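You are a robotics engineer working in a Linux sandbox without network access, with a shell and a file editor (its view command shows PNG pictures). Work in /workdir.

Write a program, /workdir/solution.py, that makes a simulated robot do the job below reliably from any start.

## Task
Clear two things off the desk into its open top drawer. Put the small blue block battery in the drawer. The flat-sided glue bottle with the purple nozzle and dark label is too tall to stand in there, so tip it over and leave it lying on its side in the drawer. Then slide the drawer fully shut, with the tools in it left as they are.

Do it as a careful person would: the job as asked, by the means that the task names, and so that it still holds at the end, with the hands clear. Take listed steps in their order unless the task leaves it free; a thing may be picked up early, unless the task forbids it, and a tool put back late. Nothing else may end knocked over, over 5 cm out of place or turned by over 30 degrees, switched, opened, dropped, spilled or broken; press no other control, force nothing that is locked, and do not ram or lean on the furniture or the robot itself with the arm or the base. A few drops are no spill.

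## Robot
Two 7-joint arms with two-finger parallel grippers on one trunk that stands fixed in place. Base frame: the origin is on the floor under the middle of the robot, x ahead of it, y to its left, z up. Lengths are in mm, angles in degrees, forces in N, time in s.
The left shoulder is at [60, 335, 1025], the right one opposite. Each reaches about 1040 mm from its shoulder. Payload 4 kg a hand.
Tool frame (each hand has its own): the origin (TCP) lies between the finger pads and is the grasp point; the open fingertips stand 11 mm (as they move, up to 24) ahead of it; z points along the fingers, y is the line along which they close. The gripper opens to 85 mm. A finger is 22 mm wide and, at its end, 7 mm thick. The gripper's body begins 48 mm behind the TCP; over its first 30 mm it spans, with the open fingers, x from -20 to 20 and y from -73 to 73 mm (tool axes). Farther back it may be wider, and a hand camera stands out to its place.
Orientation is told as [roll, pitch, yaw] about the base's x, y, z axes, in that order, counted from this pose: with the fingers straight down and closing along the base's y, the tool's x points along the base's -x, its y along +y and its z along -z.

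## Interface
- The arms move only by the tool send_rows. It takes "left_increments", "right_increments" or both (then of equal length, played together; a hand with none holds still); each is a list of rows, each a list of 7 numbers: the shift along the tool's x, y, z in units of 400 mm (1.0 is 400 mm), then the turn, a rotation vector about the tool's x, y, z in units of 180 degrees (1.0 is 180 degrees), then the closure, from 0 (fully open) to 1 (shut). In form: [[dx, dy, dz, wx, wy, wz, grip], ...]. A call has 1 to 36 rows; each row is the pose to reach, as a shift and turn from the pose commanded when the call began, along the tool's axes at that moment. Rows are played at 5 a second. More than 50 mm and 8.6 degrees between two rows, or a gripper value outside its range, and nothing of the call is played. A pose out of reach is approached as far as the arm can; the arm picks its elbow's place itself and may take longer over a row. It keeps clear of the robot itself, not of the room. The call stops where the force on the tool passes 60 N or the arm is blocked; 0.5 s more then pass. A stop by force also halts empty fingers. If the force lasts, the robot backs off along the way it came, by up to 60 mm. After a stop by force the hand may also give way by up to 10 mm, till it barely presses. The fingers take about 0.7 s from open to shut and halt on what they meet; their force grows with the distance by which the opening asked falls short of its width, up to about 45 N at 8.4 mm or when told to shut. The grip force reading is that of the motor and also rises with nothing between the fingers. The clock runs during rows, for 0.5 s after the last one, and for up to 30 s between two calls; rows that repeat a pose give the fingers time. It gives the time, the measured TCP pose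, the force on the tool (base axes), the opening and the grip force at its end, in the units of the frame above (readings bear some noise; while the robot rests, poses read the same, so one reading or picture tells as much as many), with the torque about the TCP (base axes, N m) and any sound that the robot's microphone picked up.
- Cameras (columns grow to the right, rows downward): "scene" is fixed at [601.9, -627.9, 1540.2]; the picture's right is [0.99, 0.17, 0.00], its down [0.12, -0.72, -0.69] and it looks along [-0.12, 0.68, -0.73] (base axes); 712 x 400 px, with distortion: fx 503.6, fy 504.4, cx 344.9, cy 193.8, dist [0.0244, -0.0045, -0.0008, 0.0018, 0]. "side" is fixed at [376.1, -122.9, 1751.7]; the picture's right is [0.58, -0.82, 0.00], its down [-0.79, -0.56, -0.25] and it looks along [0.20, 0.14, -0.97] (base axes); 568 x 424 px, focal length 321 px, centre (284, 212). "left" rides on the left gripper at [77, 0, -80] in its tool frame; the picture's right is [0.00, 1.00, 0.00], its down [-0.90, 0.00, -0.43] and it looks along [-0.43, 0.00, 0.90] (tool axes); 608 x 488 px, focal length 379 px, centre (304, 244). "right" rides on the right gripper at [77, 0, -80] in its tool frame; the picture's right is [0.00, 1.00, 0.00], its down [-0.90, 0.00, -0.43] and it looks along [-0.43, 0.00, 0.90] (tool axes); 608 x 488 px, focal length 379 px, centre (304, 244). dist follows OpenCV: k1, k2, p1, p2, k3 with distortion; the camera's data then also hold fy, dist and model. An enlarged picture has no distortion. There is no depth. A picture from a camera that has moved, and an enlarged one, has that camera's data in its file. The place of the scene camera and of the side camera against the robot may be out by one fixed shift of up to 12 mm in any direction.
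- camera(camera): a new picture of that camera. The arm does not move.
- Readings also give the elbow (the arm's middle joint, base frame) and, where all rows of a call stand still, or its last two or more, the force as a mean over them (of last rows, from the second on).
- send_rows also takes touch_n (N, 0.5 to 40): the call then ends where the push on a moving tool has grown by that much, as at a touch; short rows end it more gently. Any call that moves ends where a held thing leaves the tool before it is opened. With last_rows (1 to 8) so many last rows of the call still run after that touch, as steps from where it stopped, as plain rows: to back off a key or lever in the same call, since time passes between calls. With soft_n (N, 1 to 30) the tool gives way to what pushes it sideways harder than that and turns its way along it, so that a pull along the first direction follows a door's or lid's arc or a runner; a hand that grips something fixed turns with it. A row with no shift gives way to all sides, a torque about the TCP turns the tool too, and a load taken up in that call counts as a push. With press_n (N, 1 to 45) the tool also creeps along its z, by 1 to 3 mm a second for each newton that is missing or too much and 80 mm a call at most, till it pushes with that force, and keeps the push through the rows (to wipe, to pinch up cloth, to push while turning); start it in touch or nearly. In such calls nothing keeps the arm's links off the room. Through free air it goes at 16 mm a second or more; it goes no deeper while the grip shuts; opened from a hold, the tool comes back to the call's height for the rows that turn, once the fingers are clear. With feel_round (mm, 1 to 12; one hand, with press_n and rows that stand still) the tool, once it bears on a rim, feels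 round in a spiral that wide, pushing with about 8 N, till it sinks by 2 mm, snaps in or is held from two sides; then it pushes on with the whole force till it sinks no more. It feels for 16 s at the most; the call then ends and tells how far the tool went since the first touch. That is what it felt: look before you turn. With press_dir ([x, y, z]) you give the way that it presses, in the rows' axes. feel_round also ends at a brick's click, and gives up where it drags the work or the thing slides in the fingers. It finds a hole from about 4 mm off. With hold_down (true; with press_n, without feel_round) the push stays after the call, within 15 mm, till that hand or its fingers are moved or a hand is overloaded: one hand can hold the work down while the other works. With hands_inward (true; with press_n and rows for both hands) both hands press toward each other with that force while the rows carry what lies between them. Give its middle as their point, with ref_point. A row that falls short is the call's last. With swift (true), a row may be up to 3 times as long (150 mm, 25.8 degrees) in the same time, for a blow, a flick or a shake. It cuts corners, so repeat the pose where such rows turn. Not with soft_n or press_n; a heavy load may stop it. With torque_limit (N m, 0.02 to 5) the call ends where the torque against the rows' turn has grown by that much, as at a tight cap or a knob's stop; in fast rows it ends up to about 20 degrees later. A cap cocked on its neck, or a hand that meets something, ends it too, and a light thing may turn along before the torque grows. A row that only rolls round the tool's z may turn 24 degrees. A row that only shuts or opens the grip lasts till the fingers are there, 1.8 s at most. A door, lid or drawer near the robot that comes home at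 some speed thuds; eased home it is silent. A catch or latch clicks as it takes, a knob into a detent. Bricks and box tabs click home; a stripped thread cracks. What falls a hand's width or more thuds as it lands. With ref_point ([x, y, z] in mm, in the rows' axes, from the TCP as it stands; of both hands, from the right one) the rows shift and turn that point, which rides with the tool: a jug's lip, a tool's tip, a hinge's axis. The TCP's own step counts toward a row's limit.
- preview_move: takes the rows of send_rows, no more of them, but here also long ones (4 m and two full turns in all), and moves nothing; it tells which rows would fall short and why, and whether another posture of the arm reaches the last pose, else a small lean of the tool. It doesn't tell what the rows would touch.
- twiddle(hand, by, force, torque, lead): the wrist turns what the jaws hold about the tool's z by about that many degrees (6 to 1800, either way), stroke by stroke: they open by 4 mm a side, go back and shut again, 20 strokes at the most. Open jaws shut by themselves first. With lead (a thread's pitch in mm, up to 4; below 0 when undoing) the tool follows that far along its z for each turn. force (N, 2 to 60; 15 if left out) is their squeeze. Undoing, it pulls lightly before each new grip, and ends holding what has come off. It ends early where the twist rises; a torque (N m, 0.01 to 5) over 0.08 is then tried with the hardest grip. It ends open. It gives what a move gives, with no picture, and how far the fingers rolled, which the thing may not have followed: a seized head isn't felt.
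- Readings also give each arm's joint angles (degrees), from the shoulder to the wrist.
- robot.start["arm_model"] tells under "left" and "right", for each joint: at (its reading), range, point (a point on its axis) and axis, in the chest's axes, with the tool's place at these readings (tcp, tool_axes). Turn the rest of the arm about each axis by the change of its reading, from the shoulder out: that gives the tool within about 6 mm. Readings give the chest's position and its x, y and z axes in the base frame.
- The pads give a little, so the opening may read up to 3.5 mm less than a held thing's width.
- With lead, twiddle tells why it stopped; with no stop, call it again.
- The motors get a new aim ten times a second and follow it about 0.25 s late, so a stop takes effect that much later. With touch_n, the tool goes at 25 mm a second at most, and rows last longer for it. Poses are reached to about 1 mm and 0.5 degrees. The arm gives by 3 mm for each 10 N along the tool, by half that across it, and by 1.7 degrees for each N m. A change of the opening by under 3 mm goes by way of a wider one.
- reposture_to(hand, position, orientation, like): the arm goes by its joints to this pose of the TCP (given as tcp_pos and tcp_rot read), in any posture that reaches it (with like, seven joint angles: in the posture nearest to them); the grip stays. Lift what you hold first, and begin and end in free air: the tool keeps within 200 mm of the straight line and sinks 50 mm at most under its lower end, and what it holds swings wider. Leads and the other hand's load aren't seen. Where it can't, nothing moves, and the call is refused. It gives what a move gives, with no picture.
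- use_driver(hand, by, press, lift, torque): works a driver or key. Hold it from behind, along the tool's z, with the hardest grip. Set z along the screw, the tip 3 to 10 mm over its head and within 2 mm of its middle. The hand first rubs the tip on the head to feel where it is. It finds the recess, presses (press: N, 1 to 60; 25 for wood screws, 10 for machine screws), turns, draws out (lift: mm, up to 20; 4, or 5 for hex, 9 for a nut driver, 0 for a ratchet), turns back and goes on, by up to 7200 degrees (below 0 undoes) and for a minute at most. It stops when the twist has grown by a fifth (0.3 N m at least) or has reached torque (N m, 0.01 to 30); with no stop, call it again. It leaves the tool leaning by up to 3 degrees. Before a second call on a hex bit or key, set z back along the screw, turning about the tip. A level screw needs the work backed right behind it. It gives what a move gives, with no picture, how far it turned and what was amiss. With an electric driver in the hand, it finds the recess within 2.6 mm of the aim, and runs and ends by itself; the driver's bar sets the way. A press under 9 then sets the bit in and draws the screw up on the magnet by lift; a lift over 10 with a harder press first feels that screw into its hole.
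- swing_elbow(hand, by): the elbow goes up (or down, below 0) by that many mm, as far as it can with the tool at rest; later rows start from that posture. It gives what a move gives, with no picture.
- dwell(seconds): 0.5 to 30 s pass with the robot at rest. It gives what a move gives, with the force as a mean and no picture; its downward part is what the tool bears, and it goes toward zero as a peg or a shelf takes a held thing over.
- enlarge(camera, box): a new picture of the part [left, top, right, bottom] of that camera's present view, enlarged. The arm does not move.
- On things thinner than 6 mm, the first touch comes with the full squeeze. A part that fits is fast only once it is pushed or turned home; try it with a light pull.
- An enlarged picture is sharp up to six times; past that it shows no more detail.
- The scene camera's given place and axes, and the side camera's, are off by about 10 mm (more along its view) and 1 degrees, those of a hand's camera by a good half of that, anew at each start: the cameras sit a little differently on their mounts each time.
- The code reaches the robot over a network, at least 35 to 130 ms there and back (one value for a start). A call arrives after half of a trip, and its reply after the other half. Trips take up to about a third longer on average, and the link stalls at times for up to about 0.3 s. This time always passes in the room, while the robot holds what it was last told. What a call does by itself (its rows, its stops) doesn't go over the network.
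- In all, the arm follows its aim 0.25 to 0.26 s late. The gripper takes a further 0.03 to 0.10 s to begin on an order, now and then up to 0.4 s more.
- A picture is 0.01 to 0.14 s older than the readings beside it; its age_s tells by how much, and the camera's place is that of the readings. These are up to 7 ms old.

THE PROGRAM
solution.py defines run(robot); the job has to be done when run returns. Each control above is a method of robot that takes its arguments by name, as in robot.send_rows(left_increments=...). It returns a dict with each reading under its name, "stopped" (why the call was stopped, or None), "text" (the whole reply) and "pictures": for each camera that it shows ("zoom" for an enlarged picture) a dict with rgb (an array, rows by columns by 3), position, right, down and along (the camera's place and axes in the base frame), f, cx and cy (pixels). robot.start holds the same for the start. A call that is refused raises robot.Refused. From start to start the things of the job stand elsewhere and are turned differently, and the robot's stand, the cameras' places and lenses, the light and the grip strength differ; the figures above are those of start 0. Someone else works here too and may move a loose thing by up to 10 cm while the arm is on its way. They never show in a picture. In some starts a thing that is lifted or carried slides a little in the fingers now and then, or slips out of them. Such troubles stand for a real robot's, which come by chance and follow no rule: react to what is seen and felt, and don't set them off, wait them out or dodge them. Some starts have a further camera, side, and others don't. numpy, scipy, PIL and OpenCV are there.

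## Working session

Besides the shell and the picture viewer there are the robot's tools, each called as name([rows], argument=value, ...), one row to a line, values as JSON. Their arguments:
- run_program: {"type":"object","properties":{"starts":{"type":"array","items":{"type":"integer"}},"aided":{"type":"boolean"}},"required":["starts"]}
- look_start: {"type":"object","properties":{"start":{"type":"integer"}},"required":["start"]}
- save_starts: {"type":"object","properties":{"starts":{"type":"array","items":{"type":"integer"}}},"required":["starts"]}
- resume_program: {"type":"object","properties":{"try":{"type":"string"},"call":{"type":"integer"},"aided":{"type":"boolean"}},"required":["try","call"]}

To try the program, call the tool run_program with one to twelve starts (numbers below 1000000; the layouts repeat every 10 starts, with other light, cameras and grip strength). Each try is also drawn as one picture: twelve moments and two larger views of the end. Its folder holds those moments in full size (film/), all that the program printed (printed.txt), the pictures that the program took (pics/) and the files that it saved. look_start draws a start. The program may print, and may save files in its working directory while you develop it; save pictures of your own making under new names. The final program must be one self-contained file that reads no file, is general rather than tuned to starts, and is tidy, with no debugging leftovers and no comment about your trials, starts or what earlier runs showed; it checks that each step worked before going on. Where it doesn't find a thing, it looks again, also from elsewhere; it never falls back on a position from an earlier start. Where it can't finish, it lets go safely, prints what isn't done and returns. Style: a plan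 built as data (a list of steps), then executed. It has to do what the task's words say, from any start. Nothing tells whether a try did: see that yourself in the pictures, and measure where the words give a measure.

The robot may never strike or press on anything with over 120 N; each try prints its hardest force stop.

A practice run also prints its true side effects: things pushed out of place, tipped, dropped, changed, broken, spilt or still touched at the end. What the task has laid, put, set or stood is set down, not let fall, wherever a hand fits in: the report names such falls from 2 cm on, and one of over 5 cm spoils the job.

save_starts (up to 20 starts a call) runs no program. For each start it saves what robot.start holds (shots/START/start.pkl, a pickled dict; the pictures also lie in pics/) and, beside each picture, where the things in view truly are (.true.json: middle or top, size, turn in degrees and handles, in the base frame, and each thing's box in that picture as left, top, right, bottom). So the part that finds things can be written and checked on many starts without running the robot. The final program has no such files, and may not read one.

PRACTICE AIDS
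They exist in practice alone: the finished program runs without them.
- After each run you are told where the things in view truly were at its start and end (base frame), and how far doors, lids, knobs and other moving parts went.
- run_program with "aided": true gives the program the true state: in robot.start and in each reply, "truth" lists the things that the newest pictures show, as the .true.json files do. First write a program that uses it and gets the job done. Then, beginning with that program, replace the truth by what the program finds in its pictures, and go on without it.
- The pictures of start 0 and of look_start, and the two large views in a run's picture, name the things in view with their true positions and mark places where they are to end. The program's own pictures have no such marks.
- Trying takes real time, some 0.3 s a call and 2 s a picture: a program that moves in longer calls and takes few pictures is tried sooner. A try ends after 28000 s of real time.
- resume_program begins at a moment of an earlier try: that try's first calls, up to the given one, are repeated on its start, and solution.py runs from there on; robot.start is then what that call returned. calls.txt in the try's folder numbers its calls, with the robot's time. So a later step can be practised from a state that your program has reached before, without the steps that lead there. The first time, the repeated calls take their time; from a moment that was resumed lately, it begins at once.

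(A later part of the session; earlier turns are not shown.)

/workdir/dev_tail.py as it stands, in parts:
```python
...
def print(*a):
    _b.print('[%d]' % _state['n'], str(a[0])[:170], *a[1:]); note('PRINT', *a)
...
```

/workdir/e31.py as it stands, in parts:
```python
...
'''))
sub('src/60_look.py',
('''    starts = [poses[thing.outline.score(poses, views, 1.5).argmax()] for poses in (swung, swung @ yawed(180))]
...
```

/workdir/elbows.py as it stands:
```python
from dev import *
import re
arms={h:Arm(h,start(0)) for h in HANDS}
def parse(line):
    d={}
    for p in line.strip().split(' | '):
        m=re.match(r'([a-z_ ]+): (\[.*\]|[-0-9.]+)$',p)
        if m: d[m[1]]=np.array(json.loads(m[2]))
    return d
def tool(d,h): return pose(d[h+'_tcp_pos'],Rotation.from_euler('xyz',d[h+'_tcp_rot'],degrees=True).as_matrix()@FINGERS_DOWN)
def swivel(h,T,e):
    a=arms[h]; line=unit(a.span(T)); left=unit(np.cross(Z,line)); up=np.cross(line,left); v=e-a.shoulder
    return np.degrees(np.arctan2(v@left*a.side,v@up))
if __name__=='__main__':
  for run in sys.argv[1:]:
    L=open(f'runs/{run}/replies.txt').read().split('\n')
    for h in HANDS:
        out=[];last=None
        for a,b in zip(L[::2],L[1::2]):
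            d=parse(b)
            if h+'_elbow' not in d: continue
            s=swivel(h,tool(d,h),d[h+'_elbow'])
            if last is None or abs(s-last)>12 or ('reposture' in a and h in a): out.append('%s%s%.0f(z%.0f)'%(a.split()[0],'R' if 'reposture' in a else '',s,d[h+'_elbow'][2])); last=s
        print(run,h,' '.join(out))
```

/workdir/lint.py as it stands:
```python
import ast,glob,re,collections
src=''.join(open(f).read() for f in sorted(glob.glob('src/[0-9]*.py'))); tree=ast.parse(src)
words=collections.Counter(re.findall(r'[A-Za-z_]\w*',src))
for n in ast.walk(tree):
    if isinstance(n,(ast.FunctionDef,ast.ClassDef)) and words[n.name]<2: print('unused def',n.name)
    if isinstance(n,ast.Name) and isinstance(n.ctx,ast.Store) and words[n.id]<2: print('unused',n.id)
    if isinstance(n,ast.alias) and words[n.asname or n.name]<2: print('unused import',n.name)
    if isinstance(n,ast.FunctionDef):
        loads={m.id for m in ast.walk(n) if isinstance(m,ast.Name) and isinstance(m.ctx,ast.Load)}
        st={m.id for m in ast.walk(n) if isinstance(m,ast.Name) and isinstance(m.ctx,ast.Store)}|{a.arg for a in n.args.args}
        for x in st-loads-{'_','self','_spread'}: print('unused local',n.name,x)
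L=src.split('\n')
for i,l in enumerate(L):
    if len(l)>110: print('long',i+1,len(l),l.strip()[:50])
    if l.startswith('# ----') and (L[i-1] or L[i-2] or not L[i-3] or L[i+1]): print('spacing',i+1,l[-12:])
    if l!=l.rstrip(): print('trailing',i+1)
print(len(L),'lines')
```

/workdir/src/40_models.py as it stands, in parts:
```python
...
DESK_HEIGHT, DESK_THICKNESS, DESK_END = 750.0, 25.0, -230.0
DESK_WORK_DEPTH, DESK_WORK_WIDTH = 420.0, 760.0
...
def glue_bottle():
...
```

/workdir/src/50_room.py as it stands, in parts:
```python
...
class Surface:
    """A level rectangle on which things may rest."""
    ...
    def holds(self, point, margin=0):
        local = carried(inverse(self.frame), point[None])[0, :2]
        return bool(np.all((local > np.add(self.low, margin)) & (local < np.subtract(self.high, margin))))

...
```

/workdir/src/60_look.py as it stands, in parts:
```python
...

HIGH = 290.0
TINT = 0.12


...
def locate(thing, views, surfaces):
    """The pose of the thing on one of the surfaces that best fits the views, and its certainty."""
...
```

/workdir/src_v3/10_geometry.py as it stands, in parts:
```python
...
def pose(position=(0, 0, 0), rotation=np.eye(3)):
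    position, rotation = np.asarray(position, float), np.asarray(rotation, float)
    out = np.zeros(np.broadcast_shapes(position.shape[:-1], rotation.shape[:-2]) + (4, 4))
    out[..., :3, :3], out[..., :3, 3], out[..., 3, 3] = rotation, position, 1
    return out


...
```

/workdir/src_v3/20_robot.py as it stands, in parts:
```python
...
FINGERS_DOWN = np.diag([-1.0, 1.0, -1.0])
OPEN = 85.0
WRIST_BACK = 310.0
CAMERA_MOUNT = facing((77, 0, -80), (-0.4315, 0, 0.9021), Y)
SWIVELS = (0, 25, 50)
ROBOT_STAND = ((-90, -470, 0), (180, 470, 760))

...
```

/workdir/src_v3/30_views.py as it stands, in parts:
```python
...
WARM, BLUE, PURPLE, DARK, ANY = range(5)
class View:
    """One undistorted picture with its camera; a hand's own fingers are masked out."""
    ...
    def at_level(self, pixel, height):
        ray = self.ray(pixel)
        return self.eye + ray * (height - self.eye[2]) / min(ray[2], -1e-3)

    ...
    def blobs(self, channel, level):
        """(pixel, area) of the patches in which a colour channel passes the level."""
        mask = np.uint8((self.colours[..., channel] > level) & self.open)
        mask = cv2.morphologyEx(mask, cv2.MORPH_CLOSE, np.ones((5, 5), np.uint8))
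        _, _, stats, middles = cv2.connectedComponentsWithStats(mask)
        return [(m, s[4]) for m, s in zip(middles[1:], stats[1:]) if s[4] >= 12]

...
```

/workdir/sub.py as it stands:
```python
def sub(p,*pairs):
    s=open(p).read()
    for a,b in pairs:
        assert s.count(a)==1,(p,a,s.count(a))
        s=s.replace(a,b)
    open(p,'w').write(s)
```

```bash
cd /workdir; python - <<'EOF'
from sub import sub
sub('src/60_look.py', ('''HIGH = 290.0
TINT = 0.12
''', '''HIGH = 290.0                               # over the desk, where a hand is clear of all that stands there
TINT = 0.12                                # the strength from which a colour counts as showing
'''))
sub('src/20_robot.py', ('''OPEN = 85.0
WRIST_BACK = 310.0
''', '''OPEN = 85.0
WRIST_BACK = 310.0                         # from the TCP to the point in which the wrist's axes meet
'''), ('''SWIVELS = (0, 25, 50)
''', '''SWIVELS = (0, 25, 50)                      # of the elbow, outward from straight up
''')) if 'WRIST_BACK' in open('src/20_robot.py').read() else None
EOF
grep -n "WRIST_BACK =\|SWIVELS =\|^HIGH =\|^TINT =" src/*.py
cat src/[0-9]*.py > final.py; python - <<'EOF'
import re
s=open('/workdir/final.py').read().split('\n')
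for i,l in enumerate(s):
    if l.startswith('# ----'):
        print(i, repr(s[i-3][:30]), repr(s[i-2]), repr(s[i-1]), l[-20:], repr(s[i+1]))
print(max(map(len,s)))
EOF
python lint.py; grep -n -i "open(\|pickle\|truth\|start [0-9]\|debug\|trial\|TODO" final.py; grep -n "print(" final.py
```

```text
src/20_robot.py:6:WRIST_BACK = 310.0                         # from the TCP to the point in which the wrist's axes meet
src/20_robot.py:8:SWIVELS = (0, 25, 50)                      # of the elbow, outward from straight up
src/60_look.py:4:HIGH = 290.0                               # over the desk, where a hand is clear of all that stands there
src/60_look.py:5:TINT = 0.12                                # the strength from which a colour counts as showing
25 '    """A step did not go as pl' '' '' ----------- geometry ''
134 '    return np.array(found)' '' '' -------------- robot ''
320 '        return self._call("cam' '' '' ----------- pictures ''
519 '    return varied(mean[None])[' '' '' ------------- models ''
664 '                 (upright, *ly' '' '' --------------- room ''
892 '                + self.desk_cl' '' '' ------------- seeing ''
1016 '    return fits[merits.argmax(' '' '' ----------- planning ''
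1360 '            yield hand, contac' '' '' ---------------- job ''
1715 '            self.park(hand)' '' '' --------------- plan ''
110
unused def run
1749 lines
689:def footprint(points):
698:        masks[levels] = masks.get(levels, 0) | footprint(points)
1066:    blocked = 1 - footprint(carried(surface.frame, rim))
1083:    cells = np.argwhere(distance_map(footprint(solid)) <= margin)
1595:                print(f"carrying the {thing.name}: {setback}")
1727:            print(f"{step.title}: {setback}")
1748:    print("Not done: " + "; ".join(step.title for step in undone) if undone else "Done.")
```

```bash
cd /workdir; cp -r src src_v4; cat src/[0-9]*.py > solution.py; python -c "import solution"; md5sum solution.py; tail -12 solution.py
```

```text
f0b663dc0b7fa8f515ea705b8d17bcc8  solution.py


def run(robot):
    job = Job(robot)
    plan = [Step("find the drawer and the two things", job.survey, 3),
            Step("draw the drawer out and map its floor", job.widen, 3),
            Step("put the battery in the drawer", partial(job.stow, job.battery), 6),
            Step("lay the glue bottle in the drawer", partial(job.stow, job.bottle), 6),
            Step("slide the drawer shut", job.shut, 3)]
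    ending = [Step("take the hands clear", job.withdraw, 2)]
    undone = execute(plan) + execute(ending)
    print("Not done: " + "; ".join(step.title for step in undone) if undone else "Done.")
```

run_program(starts=[200,201,202,203,204,205])

```text
start 200: the program ran to its end; ended at 527 s after 194 calls; force stops 0; side effects: none; picture: runs/021_start200/film.png
truly, at the start (base frame, mm): block battery middle [701.0, 167.0, 774.0], turned -126.0 degrees; top desk drawer floor top [640.0, -170.0, 594.0], turned -90.0 degrees; glue bottle middle [861.0, 250.0, 837.0], turned 162.0 degrees; top desk drawer middle [643.0, -170.0, 621.0], slid to 300.0 (shut 0.0, open 380.0); tape measure middle [505.0, -280.0, 627.0], turned -82.0 degrees; insulating tape middle [515.0, -125.0, 603.0], turned -50.0 degrees; pliers middle [597.0, -181.0, 602.0], turned -86.0 degrees; microfibre cloth middle [842.0, -232.0, 753.0]; insulating tape middle [510.0, -50.0, 603.0], turned -90.0 degrees; marker pen middle [700.0, -245.0, 603.0], turned -100.0 degrees
truly, at the end (base frame, mm): block battery middle [897.0, -51.0, 618.0], turned -90.0 degrees; glue bottle middle [995.0, -93.0, 615.0], turned -22.0 degrees; top desk drawer middle [943.0, -170.0, 621.0], slid to -0.0 (shut 0.0, open 380.0)
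truly, parts that move: top desk drawer slides from 0 (shut) to 380 (open) mm: 300 at the start, -0 to 370.1 on the way, -0 at the end; tester slider slides from 0 (shut) to 14 (open) mm: -0 at the start, -0 to -0 on the way, -0 at the end; connector lever seven turns from 0 (shut) to 16 (open) degrees: -0 at the start, -0 to -0 on the way, -0 at the end; connector lever five turns from 0 (shut) to 16 (open) degrees: -0 at the start, -0 to -0 on the way, -0 at the end; connector lever eight turns from 0 (shut) to 16 (open) degrees: -0 at the start, -0 to -0 on the way, -0 at the end; sprung jaw slides from 0 (shut) to 3 (open) mm: -0 at the start, -0 to -0 on the way, -0 at the end; middle desk drawer slides from 0 (shut) to 380 (open) mm: 0 at the start, 0 to 0 on the way, 0 at the end
Done.

start 201: the program ran to its end; ended at 561 s after 205 calls; force stops 0; side effects: none; picture: runs/021_start201/film.png
truly, at the start (base frame, mm): block battery middle [864.0, 205.0, 774.0], turned -78.0 degrees; top desk drawer floor top [640.0, -120.0, 594.0], turned -90.0 degrees; glue bottle middle [784.0, 188.0, 837.0], turned 144.0 degrees; top desk drawer middle [643.0, -120.0, 621.0], slid to 300.0 (shut 0.0, open 380.0)
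truly, at the end (base frame, mm): block battery middle [832.0, -163.0, 618.0], turned 150.0 degrees; glue bottle middle [984.0, -55.0, 615.0], turned -29.0 degrees; top desk drawer middle [943.0, -120.0, 621.0], slid to -0.0 (shut 0.0, open 380.0)
truly, parts that move: top desk drawer slides from 0 (shut) to 380 (open) mm: 300 at the start, -0 to 371.4 on the way, -0 at the end; tester slider slides from 0 (shut) to 14 (open) mm: -0 at the start, -0 to -0 on the way, -0 at the end; sprung jaw slides from 0 (shut) to 3 (open) mm: -0 at the start, -0 to -0 on the way, -0 at the end; connector lever seven turns from 0 (shut) to 16 (open) degrees: -0 at the start, -0 to -0 on the way, -0 at the end; connector lever five turns from 0 (shut) to 16 (open) degrees: -0 at the start, -0 to -0 on the way, -0 at the end; connector lever eight turns from 0 (shut) to 16 (open) degrees: -0 at the start, -0 to -0 on the way, -0 at the end; middle desk drawer slides from 0 (shut) to 380 (open) mm: 0 at the start, 0 to 0 on the way, 0 at the end
put the battery in the drawer: the battery seemed to have been moved
Done.

start 202: the program ran to its end; ended at 486 s after 181 calls; force stops 0; side effects: none; picture: runs/021_start202/film.png
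truly, at the start (base frame, mm): block battery middle [896.0, 196.0, 774.0], turned -12.0 degrees; top desk drawer floor top [640.0, -120.0, 594.0], turned -90.0 degrees; glue bottle middle [875.0, 284.0, 837.0], turned 23.0 degrees; top desk drawer middle [643.0, -120.0, 621.0], slid to 300.0 (shut 0.0, open 380.0); tape measure middle [505.0, -230.0, 627.0], turned -82.0 degrees; pliers middle [597.0, -132.0, 602.0], turned -86.0 degrees; insulating tape middle [515.0, -75.0, 603.0], turned -50.0 degrees; microfibre cloth middle [842.0, -182.0, 753.0]; insulating tape middle [510.0, 0.0, 603.0], turned -90.0 degrees; marker pen middle [700.0, -195.0, 603.0], turned -100.0 degrees
truly, at the end (base frame, mm): block battery middle [888.0, -3.0, 618.0], turned 90.0 degrees; glue bottle middle [959.0, -28.0, 615.0], turned 48.0 degrees; top desk drawer middle [943.0, -120.0, 621.0], slid to -0.0 (shut 0.0, open 380.0)
truly, parts that move: top desk drawer slides from 0 (shut) to 380 (open) mm: 300 at the start, -0 to 369 on the way, -0 at the end; tester slider slides from 0 (shut) to 14 (open) mm: -0 at the start, -0 to -0 on the way, -0 at the end; sprung jaw slides from 0 (shut) to 3 (open) mm: -0 at the start, -0 to -0 on the way, -0 at the end; connector lever seven turns from 0 (shut) to 16 (open) degrees: -0 at the start, -0 to -0 on the way, -0 at the end; connector lever five turns from 0 (shut) to 16 (open) degrees: -0 at the start, -0 to -0 on the way, -0 at the end; connector lever eight turns from 0 (shut) to 16 (open) degrees: -0 at the start, -0 to -0 on the way, -0 at the end; middle desk drawer slides from 0 (shut) to 380 (open) mm: 0 at the start, 0 to 0 on the way, 0 at the end
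Done.

start 203: the program ran to its end; ended at 527 s after 192 calls; force stops 0; side effects: none; picture: runs/021_start203/film.png
truly, at the start (base frame, mm): block battery middle [904.0, 222.0, 774.0], turned -88.0 degrees; top desk drawer floor top [640.0, -120.0, 594.0], turned -90.0 degrees; glue bottle middle [776.0, 130.0, 837.0], turned 137.0 degrees; top desk drawer middle [643.0, -120.0, 621.0], slid to 300.0 (shut 0.0, open 380.0)
truly, at the end (base frame, mm): block battery middle [914.0, -251.0, 618.0], turned 180.0 degrees; glue bottle middle [958.0, -31.0, 615.0], turned -125.0 degrees; top desk drawer middle [943.0, -120.0, 621.0], slid to -0.0 (shut 0.0, open 380.0)
truly, parts that move: top desk drawer slides from 0 (shut) to 380 (open) mm: 300 at the start, -0 to 370.9 on the way, -0 at the end; tester slider slides from 0 (shut) to 14 (open) mm: -0 at the start, -0 to -0 on the way, -0 at the end; sprung jaw slides from 0 (shut) to 3 (open) mm: -0 at the start, -0 to -0 on the way, -0 at the end; connector lever seven turns from 0 (shut) to 16 (open) degrees: -0 at the start, -0 to -0 on the way, -0 at the end; connector lever five turns from 0 (shut) to 16 (open) degrees: -0 at the start, -0 to -0 on the way, -0 at the end; middle desk drawer slides from 0 (shut) to 380 (open) mm: 0 at the start, 0 to 0 on the way, 0 at the end
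put the battery in the drawer: the battery seemed to have been moved
Done.

start 204: the program ran to its end; ended at 365 s after 146 calls; force stops 0; side effects: none; picture: runs/021_start204/film.png
truly, at the start (base frame, mm): block battery middle [908.0, 327.0, 774.0], turned -161.0 degrees; top desk drawer floor top [640.0, -120.0, 594.0], turned -90.0 degrees; glue bottle middle [741.0, 415.0, 837.0], turned 134.0 degrees; top desk drawer middle [643.0, -120.0, 621.0], slid to 300.0 (shut 0.0, open 380.0); tape measure middle [505.0, -230.0, 627.0], turned -82.0 degrees; microfibre cloth middle [842.0, -182.0, 753.0]; pliers middle [597.0, -131.0, 602.0], turned -86.0 degrees; insulating tape middle [515.0, -75.0, 603.0], turned -50.0 degrees
truly, at the end (base frame, mm): block battery middle [827.0, -154.0, 618.0], turned 60.0 degrees; glue bottle middle [962.0, -36.0, 615.0], turned -132.0 degrees; top desk drawer middle [943.0, -120.0, 621.0], slid to -0.0 (shut 0.0, open 380.0)
truly, parts that move: top desk drawer slides from 0 (shut) to 380 (open) mm: 300 at the start, -0 to 368.8 on the way, -0 at the end; tester slider slides from 0 (shut) to 14 (open) mm: -0 at the start, -0 to -0 on the way, -0 at the end; sprung jaw slides from 0 (shut) to 3 (open) mm: -0 at the start, -0 to -0 on the way, -0 at the end; connector lever seven turns from 0 (shut) to 16 (open) degrees: -0 at the start, -0 to -0 on the way, -0 at the end; connector lever five turns from 0 (shut) to 16 (open) degrees: -0 at the start, -0 to -0 on the way, -0 at the end; middle desk drawer slides from 0 (shut) to 380 (open) mm: 0 at the start, 0 to 0 on the way, 0 at the end
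Done.

start 205: the program ran to its end; ended at 470 s after 188 calls; force stops 0; side effects: none; picture: runs/021_start205/film.png
truly, at the start (base frame, mm): block battery middle [778.0, 143.0, 774.0], turned -95.0 degrees; top desk drawer floor top [590.0, -120.0, 594.0], turned -90.0 degrees; glue bottle middle [813.0, 291.0, 837.0], turned -3.0 degrees; top desk drawer middle [593.0, -120.0, 621.0], slid to 300.0 (shut 0.0, open 380.0)
truly, at the end (base frame, mm): block battery middle [866.0, -254.0, 618.0], turned 180.0 degrees; glue bottle middle [907.0, -30.0, 615.0], turned 54.0 degrees; top desk drawer middle [893.0, -120.0, 621.0], slid to -0.0 (shut 0.0, open 380.0)
truly, parts that move: top desk drawer slides from 0 (shut) to 380 (open) mm: 300 at the start, -0 to 369.5 on the way, -0 at the end; tester slider slides from 0 (shut) to 14 (open) mm: -0 at the start, -0 to -0 on the way, -0 at the end; sprung jaw slides from 0 (shut) to 3 (open) mm: -0 at the start, -0 to -0 on the way, -0 at the end; connector lever seven turns from 0 (shut) to 16 (open) degrees: -0 at the start, -0 to -0 on the way, -0 at the end; connector lever five turns from 0 (shut) to 16 (open) degrees: -0 at the start, -0 to -0 on the way, -0 at the end; connector lever eight turns from 0 (shut) to 16 (open) degrees: -0 at the start, -0 to -0 on the way, -0 at the end; middle desk drawer slides from 0 (shut) to 380 (open) mm: 0 at the start, 0 to 0 on the way, 0 at the end
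Done.
```

run_program(starts=[206,207,208,209,211,213])

```text
start 206: the program ran to its end; ended at 433 s after 170 calls; force stops 0; side effects: none; picture: runs/022_start206/film.png
truly, at the start (base frame, mm): block battery middle [635.0, 246.0, 774.0], turned -37.0 degrees; top desk drawer floor top [750.0, -56.0, 594.0], turned -45.0 degrees; glue bottle middle [730.0, 146.0, 837.0], turned -139.0 degrees; top desk drawer middle [752.0, -54.0, 621.0], slid to 300.0 (shut 0.0, open 380.0); battery tester middle [779.0, 431.0, 764.0], turned -42.0 degrees; drilled plywood offcut middle [730.0, 493.0, 754.0], turned 37.0 degrees; tester slider middle [809.0, 417.0, 773.0], slid to -0.0 (shut 0.0, open 14.0)
truly, at the end (base frame, mm): block battery middle [839.0, 203.0, 618.0], turned -45.0 degrees; glue bottle middle [924.0, 231.0, 615.0], turned 87.0 degrees; top desk drawer middle [964.0, 158.0, 621.0], slid to -0.0 (shut 0.0, open 380.0)
truly, parts that move: top desk drawer slides from 0 (shut) to 380 (open) mm: 300 at the start, -0 to 369.2 on the way, -0 at the end; tester slider slides from 0 (shut) to 14 (open) mm: -0 at the start, -0 to -0 on the way, -0 at the end; sprung jaw slides from 0 (shut) to 3 (open) mm: -0 at the start, -0 to -0 on the way, -0 at the end; connector lever seven turns from 0 (shut) to 16 (open) degrees: -0 at the start, -0 to -0 on the way, -0 at the end; connector lever five turns from 0 (shut) to 16 (open) degrees: -0 at the start, -0 to -0 on the way, -0 at the end; connector lever eight turns from 0 (shut) to 16 (open) degrees: -0 at the start, -0 to -0 on the way, -0 at the end; connector lever six turns from 0 (shut) to 16 (open) degrees: -0 at the start, -0 to -0 on the way, -0 at the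 end; middle desk drawer slides from 0 (shut) to 380 (open) mm: 0 at the start, 0 to 0 on the way, 0 at the end
Done.

start 207: the program ran to its end; ended at 380 s after 141 calls; force stops 0; side effects: none; picture: runs/022_start207/film.png
truly, at the start (base frame, mm): block battery middle [482.0, 769.0, 774.0], turned 174.0 degrees; top desk drawer floor top [573.0, 332.0, 594.0], turned -45.0 degrees; glue bottle middle [519.0, 522.0, 837.0], turned 69.0 degrees; top desk drawer middle [575.0, 335.0, 621.0], slid to 300.0 (shut 0.0, open 380.0); battery tester middle [682.0, 739.0, 764.0], turned -42.0 degrees; tester slider middle [713.0, 725.0, 773.0], slid to -0.0 (shut 0.0, open 14.0); drilled plywood offcut middle [634.0, 802.0, 754.0], turned 37.0 degrees; microfibre cloth middle [760.0, 432.0, 753.0]; sponge middle [841.0, 615.0, 766.0]; tape measure middle [555.0, 159.0, 627.0], turned -37.0 degrees
truly, at the end (base frame, mm): block battery middle [762.0, 432.0, 618.0], turned 165.0 degrees; glue bottle middle [780.0, 603.0, 615.0], turned 21.0 degrees; top desk drawer middle [787.0, 547.0, 621.0], slid to -0.0 (shut 0.0, open 380.0)
truly, parts that move: top desk drawer slides from 0 (shut) to 380 (open) mm: 300 at the start, -0 to 369.2 on the way, -0 at the end; tester slider slides from 0 (shut) to 14 (open) mm: -0 at the start, -0 to -0 on the way, -0 at the end; sprung jaw slides from 0 (shut) to 3 (open) mm: -0 at the start, -0 to -0 on the way, -0 at the end; middle desk drawer slides from 0 (shut) to 380 (open) mm: 0 at the start, 0 to 0 on the way, 0 at the end
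Done.

start 208: the program ran to its end; ended at 439 s after 186 calls; force stops 0; side effects: none; picture: runs/022_start208/film.png
truly, at the start (base frame, mm): block battery middle [718.0, 140.0, 774.0], turned 158.0 degrees; top desk drawer floor top [640.0, -70.0, 594.0], turned -90.0 degrees; glue bottle middle [799.0, 200.0, 837.0], turned -22.0 degrees; top desk drawer middle [643.0, -70.0, 621.0], slid to 300.0 (shut 0.0, open 380.0); tape measure middle [505.0, -180.0, 627.0], turned -82.0 degrees; microfibre cloth middle [842.0, -132.0, 753.0]; pliers middle [597.0, -82.0, 602.0], turned -86.0 degrees
truly, at the end (base frame, mm): block battery middle [843.0, -115.0, 618.0], turned 30.0 degrees; glue bottle middle [960.0, 19.0, 615.0], turned 48.0 degrees; top desk drawer middle [943.0, -70.0, 621.0], slid to -0.0 (shut 0.0, open 380.0)
truly, parts that move: top desk drawer slides from 0 (shut) to 380 (open) mm: 300 at the start, -0 to 374.6 on the way, -0 at the end; tester slider slides from 0 (shut) to 14 (open) mm: -0 at the start, -0 to -0 on the way, -0 at the end; sprung jaw slides from 0 (shut) to 3 (open) mm: -0 at the start, -0 to -0 on the way, -0 at the end; middle desk drawer slides from 0 (shut) to 380 (open) mm: 0 at the start, 0 to 0 on the way, 0 at the end
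carrying the battery: the left hand was stopped on its way: stopped in row 14 (left hand): the held thing left the tool; the commanded pose is now the measured one
Done.

start 209: the program ran to its end; ended at 374 s after 154 calls; force stops 0; side effects: none; picture: runs/022_start209/film.png
truly, at the start (base frame, mm): block battery middle [659.0, -56.0, 774.0], turned -173.0 degrees; top desk drawer floor top [590.0, -170.0, 594.0], turned -90.0 degrees; glue bottle middle [848.0, 195.0, 837.0], turned -64.0 degrees; top desk drawer middle [593.0, -170.0, 621.0], slid to 300.0 (shut 0.0, open 380.0); tape measure middle [455.0, -280.0, 627.0], turned -82.0 degrees; microfibre cloth middle [792.0, -232.0, 753.0]; pliers middle [547.0, -182.0, 602.0], turned -86.0 degrees; insulating tape middle [465.0, -125.0, 603.0], turned -50.0 degrees; marker pen middle [650.0, -245.0, 603.0], turned -100.0 degrees; insulating tape middle [460.0, -50.0, 603.0], turned -90.0 degrees
truly, at the end (base frame, mm): block battery middle [794.0, -222.0, 618.0], turned -150.0 degrees; glue bottle middle [927.0, -105.0, 615.0], turned 162.0 degrees; top desk drawer middle [893.0, -170.0, 621.0], slid to -0.0 (shut 0.0, open 380.0)
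truly, parts that move: top desk drawer slides from 0 (shut) to 380 (open) mm: 300 at the start, -0 to 371 on the way, -0 at the end; tester slider slides from 0 (shut) to 14 (open) mm: -0 at the start, -0 to -0 on the way, -0 at the end; middle desk drawer slides from 0 (shut) to 380 (open) mm: 0 at the start, 0 to 0 on the way, 0 at the end; sprung jaw slides from 0 (shut) to 3 (open) mm: -0 at the start, -0 to -0 on the way, -0 at the end; connector lever seven turns from 0 (shut) to 16 (open) degrees: -0 at the start, -0 to -0 on the way, -0 at the end
Done.

start 211: the program ran to its end; ended at 652 s after 382 calls; force stops 0; side effects: none; picture: runs/022_start211/film.png
truly, at the start (base frame, mm): block battery middle [864.0, 205.0, 774.0], turned -78.0 degrees; top desk drawer floor top [640.0, -120.0, 594.0], turned -90.0 degrees; glue bottle middle [784.0, 188.0, 837.0], turned 144.0 degrees; top desk drawer middle [643.0, -120.0, 621.0], slid to 300.0 (shut 0.0, open 380.0); tape measure middle [505.0, -230.0, 627.0], turned -82.0 degrees
truly, at the end (base frame, mm): block battery middle [467.0, -164.0, 618.0], turned 151.0 degrees; top desk drawer floor top [571.0, -120.0, 594.0], turned -90.0 degrees; glue bottle middle [691.0, 163.0, 771.0], turned 131.0 degrees; top desk drawer middle [574.0, -120.0, 621.0], slid to 368.7 (shut 0.0, open 380.0)
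truly, parts that move: top desk drawer slides from 0 (shut) to 380 (open) mm: 300 at the start, 300 to 368.7 on the way, 368.7 at the end; tester slider slides from 0 (shut) to 14 (open) mm: -0 at the start, -0 to -0 on the way, -0 at the end; sprung jaw slides from 0 (shut) to 3 (open) mm: -0 at the start, -0 to -0 on the way, -0 at the end; connector lever one turns from 0 (shut) to 16 (open) degrees: -0 at the start, -0 to -0 on the way, -0 at the end; connector lever seven turns from 0 (shut) to 16 (open) degrees: -0 at the start, -0 to -0 on the way, -0 at the end; connector lever five turns from 0 (shut) to 16 (open) degrees: -0 at the start, -0 to -0 on the way, -0 at the end
put the battery in the drawer: the battery seemed to have been moved
carrying the glue bottle: the left hand was stopped on its way: stopped in row 17 (left hand): the held thing left the tool; the commanded pose is now the measured one
lay the glue bottle in the drawer: the glue bottle is nowhere to be seen
lay the glue bottle in the drawer: the glue bottle is nowhere to be seen
lay the glue bottle in the drawer: the glue bottle is nowhere to be seen
lay the glue bottle in the drawer: the glue bottle is nowhere to be seen
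lay the glue bottle in the drawer: the glue bottle is nowhere to be seen
lay the glue bottle in the drawer: the glue bottle is nowhere to be seen
Not done: lay the glue bottle in the drawer; slide the drawer shut

start 213: the program ran to its end; ended at 558 s after 207 calls; force stops 0; side effects: none; picture: runs/022_start213/film.png
truly, at the start (base frame, mm): block battery middle [904.0, 222.0, 774.0], turned -88.0 degrees; top desk drawer floor top [640.0, -120.0, 594.0], turned -90.0 degrees; glue bottle middle [776.0, 130.0, 837.0], turned 137.0 degrees; top desk drawer middle [643.0, -120.0, 621.0], slid to 300.0 (shut 0.0, open 380.0); tape measure middle [505.0, -230.0, 627.0], turned -82.0 degrees; microfibre cloth middle [842.0, -182.0, 753.0]; pliers middle [597.0, -131.0, 602.0], turned -86.0 degrees; insulating tape middle [515.0, -75.0, 603.0], turned -50.0 degrees; marker pen middle [700.0, -195.0, 603.0], turned -100.0 degrees
truly, at the end (base frame, mm): block battery middle [905.0, -254.0, 618.0], turned 180.0 degrees; glue bottle middle [958.0, -26.0, 615.0], turned -132.0 degrees; top desk drawer middle [943.0, -120.0, 621.0], slid to -0.0 (shut 0.0, open 380.0)
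truly, parts that move: top desk drawer slides from 0 (shut) to 380 (open) mm: 300 at the start, -0 to 370 on the way, -0 at the end; tester slider slides from 0 (shut) to 14 (open) mm: -0 at the start, -0 to -0 on the way, -0 at the end; sprung jaw slides from 0 (shut) to 3 (open) mm: -0 at the start, -0 to -0 on the way, -0 at the end; connector lever seven turns from 0 (shut) to 16 (open) degrees: -0 at the start, -0 to -0 on the way, -0 at the end; connector lever three turns from 0 (shut) to 16 (open) degrees: -0 at the start, -0 to -0 on the way, -0 at the end; connector lever five turns from 0 (shut) to 16 (open) degrees: -0 at the start, -0 to -0 on the way, -0 at the end; middle desk drawer slides from 0 (shut) to 380 (open) mm: 0 at the start, 0 to 0 on the way, 0 at the end
put the battery in the drawer: the battery seemed to have been moved
Done.
```

```bash
cd /workdir; md5sum solution.py; ls runs/022_start211; ls runs/022_start211/pics | wc -l; ls runs/022_start211/pics | tr '\n' ' '; sed -n 120,190p runs/022_start211/calls.txt | cut -c1-170; cat show.py
```

```text
f0b663dc0b7fa8f515ea705b8d17bcc8  solution.py
calls.txt
film
film.png
pics
printed.txt
solution.py
204
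000_left.json 000_left.png 000_right.json 000_right.png 000_scene.json 000_scene.png 000_side.json 000_side.png 006_right.json 006_right.png 010_right.json 010_right.png 013_right.json 013_right.png 019_left.json 019_left.png 023_left.json 023_left.png 026_left.json 026_left.png 030_left.json 030_left.png 033_left.json 033_left.png 037_left.json 037_left.png 040_left.json 040_left.png 064_right.json 064_right.png 071_right.json 071_right.png 074_right.json 074_right.png 078_right.json 078_right.png 088_left.json 088_left.png 092_left.json 092_left.png 096_left.json 096_left.png 103_left.json 103_left.png 106_left.json 106_left.png 108_left.json 108_left.png 112_left.json 112_left.png 116_left.json 116_left.png 118_left.json 118_left.png 128_left.json 128_left.png 132_left.json 132_left.png 139_left.json 139_left.png 141_left.json 141_left.png 143_left.json 143_left.png 159_left.json 159_left.png 162_left.json 162_left.png 169_left.json 169_left.png 171_left.json 171_left.png 173_left.json 173_left.png 178_left.json 178_left.png 188_left.json 188_left.png 191_left.json 191_left.png 194_left.json 194_left.png 197_left.json 197_left.png 200_left.json 200_left.png 203_left.json 203_left.png 212_right.json 212_right.png 215_right.json 215_right.png 219_right.json 219_right.png 222_right.json 222_right.png 227_left.json 227_left.png 230_left.json 230_left.png 233_left.json 233_left.png 236_left.json 236_left.png 239_left.json 239_left.png 243_left.json 243_left.png 248_right.json 248_right.png 251_right.json 251_right.png 254_right.json 254_right.png 257_right.json 257_right.png 263_left.json 263_left.png 266_left.json 266_left.png 269_left.json 269_left.png 272_left.json 272_left.png 275_left.json 275_left.png 278_left.json 278_left.png 283_right.json 283_right.png 287_right.json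 287_right.png 290_right.json 290_right.png 293_right.json 293_right.png 298_left.json 298_left.png 301_left.json 301_left.png 304_left.json 304_left.png 307_left.json 307_left.png 310_left.json 310_left.png 314_left.json 314_left.png 319_right.json 319_right.png 325_right.json 325_right.png 328_right.json 328_right.png 331_right.json 331_right.png 337_left.json 337_left.png 340_left.json 340_left.png 343_left.json 343_left.png 346_left.json 346_left.png 349_left.json 349_left.png 352_left.json 352_left.png 357_right.json 357_right.png 360_right.json 360_right.png 364_right.json 364_right.png 367_right.json 367_right.png 373_left.json 373_left.png 376_left.json 376_left.png 379_left.json 379_left.png 382_left.json 382_left.png 386_left.json 386_left.png 389_left.json 389_left.png 394_right.json 394_right.png 397_right.json 397_right.png 400_right.json 400_right.png 403_right.json 403_right.png 408_left.json 408_left.png 411_left.json 411_left.png 415_left.json 415_left.png 418_left.json 418_left.png 120 285.6 s camera
121 288.8 s send_rows
122 290.4 s send_rows
123 292.2 s send_rows
124 298.4 s send_rows
125 306.1 s send_rows
126 310.3 s send_rows
127 311.5 s send_rows
128 312.9 s send_rows
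129 315.4 s send_rows
130 319.4 s send_rows
131 319.6 s preview_move
132 321.8 s send_rows
133 323.4 s send_rows
134 323.4 s camera
135 323.5 s preview_move
136 325.9 s send_rows
137 326.0 s camera
138 336.8 s send_rows
139 340.0 s reposture_to
140 340.1 s preview_move
141 341.7 s send_rows
142 342.9 s send_rows
143 342.9 s camera
144 346.4 s send_rows
145 346.4 s camera
146 348.6 s send_rows
147 348.6 s camera
148 352.1 s send_rows
149 353.7 s send_rows
150 355.3 s send_rows
151 355.3 s camera
152 361.5 s send_rows
153 362.7 s send_rows
154 363.9 s send_rows
155 365.4 s send_rows
156 370.1 s send_rows
157 370.7 s preview_move
158 372.7 s send_rows
159 374.1 s send_rows
160 374.2 s camera
161 374.3 s preview_move
162 377.3 s send_rows
163 377.3 s camera
164 378.8 s preview_move
165 382.2 s send_rows
166 382.3 s camera
167 382.4 s preview_move
168 384.6 s send_rows
169 384.7 s camera
170 388.8 s preview_move
171 391.3 s send_rows
172 391.3 s camera
173 391.5 s preview_move
174 393.6 s send_rows
175 393.7 s camera
176 395.0 s preview_move
177 396.8 s send_rows
178 406.6 s reposture_to
179 406.6 s preview_move
180 408.0 s send_rows
181 408.1 s preview_move
182 410.7 s send_rows
183 410.8 s camera
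184 410.9 s preview_move
185 413.2 s send_rows
186 413.3 s camera
187 413.8 s preview_move
188 416.0 s send_rows
189 416.0 s camera
190 416.1 s preview_move
from elbows import *
run,a,b=sys.argv[1],int(sys.argv[2]),int(sys.argv[3])
L=open(f'runs/{run}/replies.txt').read().split('\n')
for x,y in zip(L[::2],L[1::2]):
    n=int(x.split()[0][1:-1])
    if a<=n<=b:
        h='left' if 'left' in x else 'right'; d=parse(y); rest=[p for p in y.strip().split(" | ") if not re.match(r"(left_|right_|t:|chest|left joints|right joints)",p)]
        print(x[:110]); 
        print('     ',*([d['t'],d[h+'_tcp_pos'],d[h+'_tcp_rot'],'F',d[h+'_wrist_force'],'q',np.round(d[h+'_joint angles']).astype(int),'el',np.round(d[h+'_elbow']).astype(int)] if h+'_tcp_pos' in d else []),' '.join(rest)[:260])
```

View /workdir/runs/022_start211/film.png

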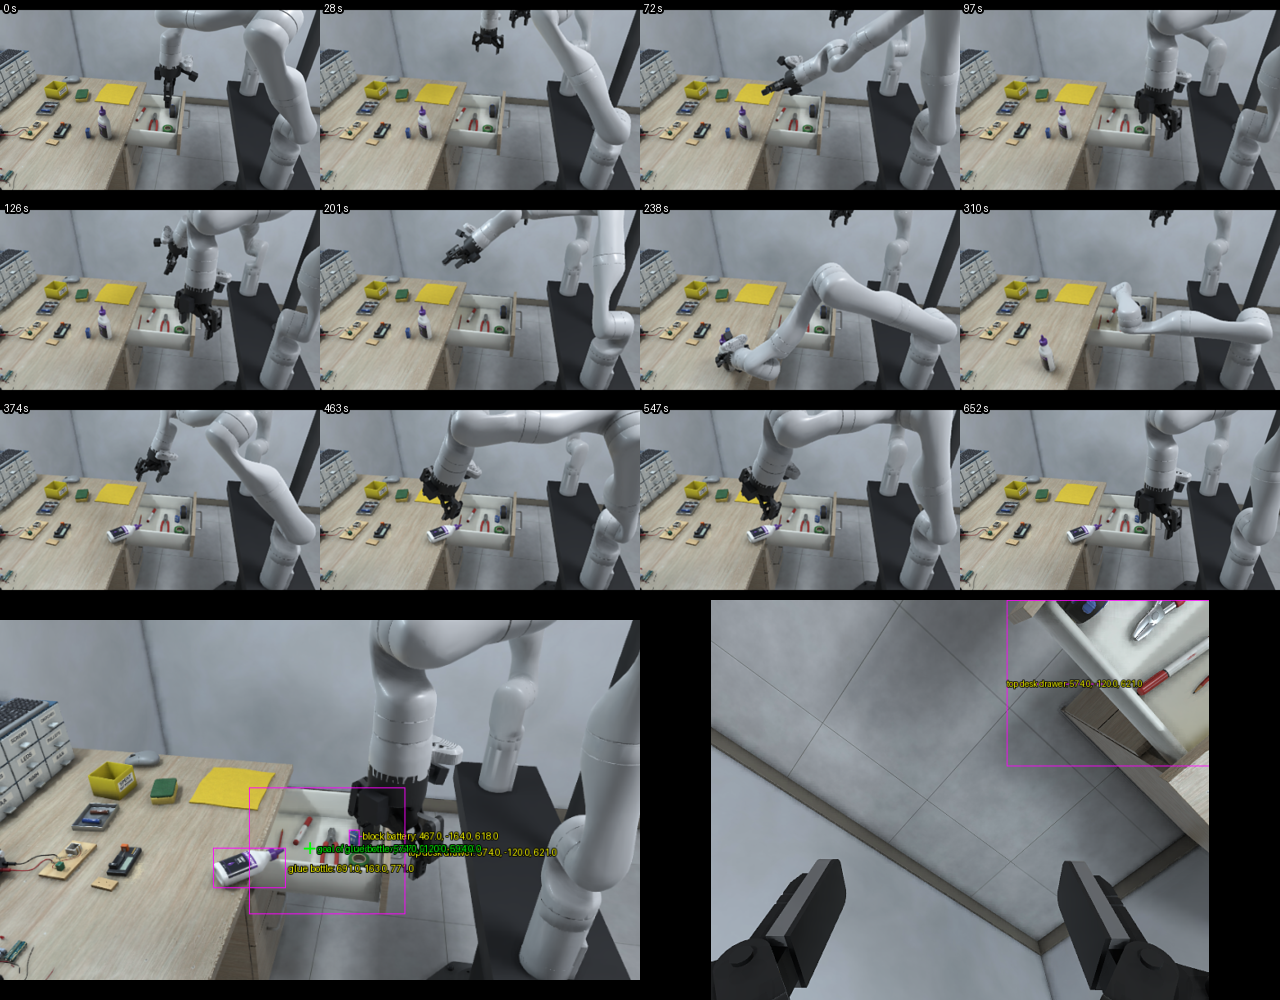

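```bash
cd /workdir; cat dev.py | head -60; cat > t39.py <<'EOF'
import json, numpy as np, cv2
from PIL import Image
import importlib.util
src=''.join(open(f).read() for f in sorted(__import__('glob').glob('src/[0-9]*.py')))
exec(src)
def load(n,run='022_start211'):
    j=json.load(open(f'runs/{run}/pics/{n}.json')); j['rgb']=np.array(Image.open(f'runs/{run}/pics/{n}.png').convert('RGB'))
    return View(j,n.split('_')[1])
vs=[load('188_left'),load('191_left')]
Image.fromarray(np.hstack([v.rgb for v in vs])).save('viz/s211.png')
desk=pose((690,-120,750))
top=Surface(desk,(6,DESK_END+6),(DESK_WORK_DEPTH,DESK_WORK_WIDTH))
b=glue_bottle()
for v in vs:
    for px,a in v.blobs(PURPLE,TINT+.02):
        s=v.at_level(px,771); print(np.round(px),a,np.round(s),round(np.sqrt(a)*np.linalg.norm(s-v.eye)/v.focal[0]),top.holds(s,-30))
print(locate(b,vs,[top]))
wide=Surface(desk,(-80,DESK_END+6),(DESK_WORK_DEPTH,DESK_WORK_WIDTH))
print(locate(b,vs,[wide]))
EOF
python t39.py
```

```text
import glob,pickle,json,time,sys,os
_src=''.join(open(f).read() for f in sorted(glob.glob('/workdir/src/[0-9]*.py')))
DEBUG=True
note=print
exec(compile(_src,'all','exec'))
np.set_printoptions(precision=1,suppress=True,linewidth=200)
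def truth(s):
    T={}
    for f in glob.glob(f'/workdir/shots/{s%10}/pics/*.true.json'):
        for t in json.load(open(f))['things']: T[t['name']]=t
    f=T['top desk drawer floor']; F=pose(f['top'])@yawed(f['yaw']+90)
    out={'desk':F@pose((50,0,156)),'drawer':F@pose((-210,0,156))}
    for n,k in(('battery','block battery'),('bottle','glue bottle')): out[n]=pose(T[k]['centre'])@yawed(T[k]['yaw'])
    return out
def start(s): return pickle.load(open(f'/workdir/shots/{s}/start.pkl','rb'))
def startviews(s): return [View(p,c if c in HANDS else None) for c,p in start(s)['pictures'].items()]
[352. 116.] 250 [701. 184. 771.] 16 True
[280. 150.] 857 [657. 122. 771.] 29 False
[360. 161.] 28 [739. 152. 771.] 6 True
[349. 163.] 21 [729. 145. 771.] 5 True
[282. 102.] 176 [736. 181. 771.] 13 True
[233. 140.] 115 [681. 175. 771.] 10 True
[271. 152.] 427 [705. 146. 771.] 20 True
[238. 209.] 484 [648. 111. 771.] 23 False
(array([[-7.18048852e-01, -1.54541425e-16, -6.95992705e-01,
         7.55823380e+02],
       [ 6.95992705e-01, -1.59438874e-16, -7.18048852e-01,
         2.11181670e+02],
       [ 0.00000000e+00, -1.00000000e+00,  2.22044605e-16,
         7.71000000e+02],
       [ 0.00000000e+00,  0.00000000e+00,  0.00000000e+00,
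         1.00000000e+00]]), np.float64(0.10993042671579684))
(array([[-6.70805405e-01, -1.64675697e-16, -7.41633406e-01,
         7.14915382e+02],
       [ 7.41633406e-01, -1.48948721e-16, -6.70805405e-01,
         1.71398271e+02],
       [ 0.00000000e+00, -1.00000000e+00,  2.22044605e-16,
         7.71000000e+02],
       [ 0.00000000e+00,  0.00000000e+00,  0.00000000e+00,
         1.00000000e+00]]), np.float64(0.6258460856666841))
```

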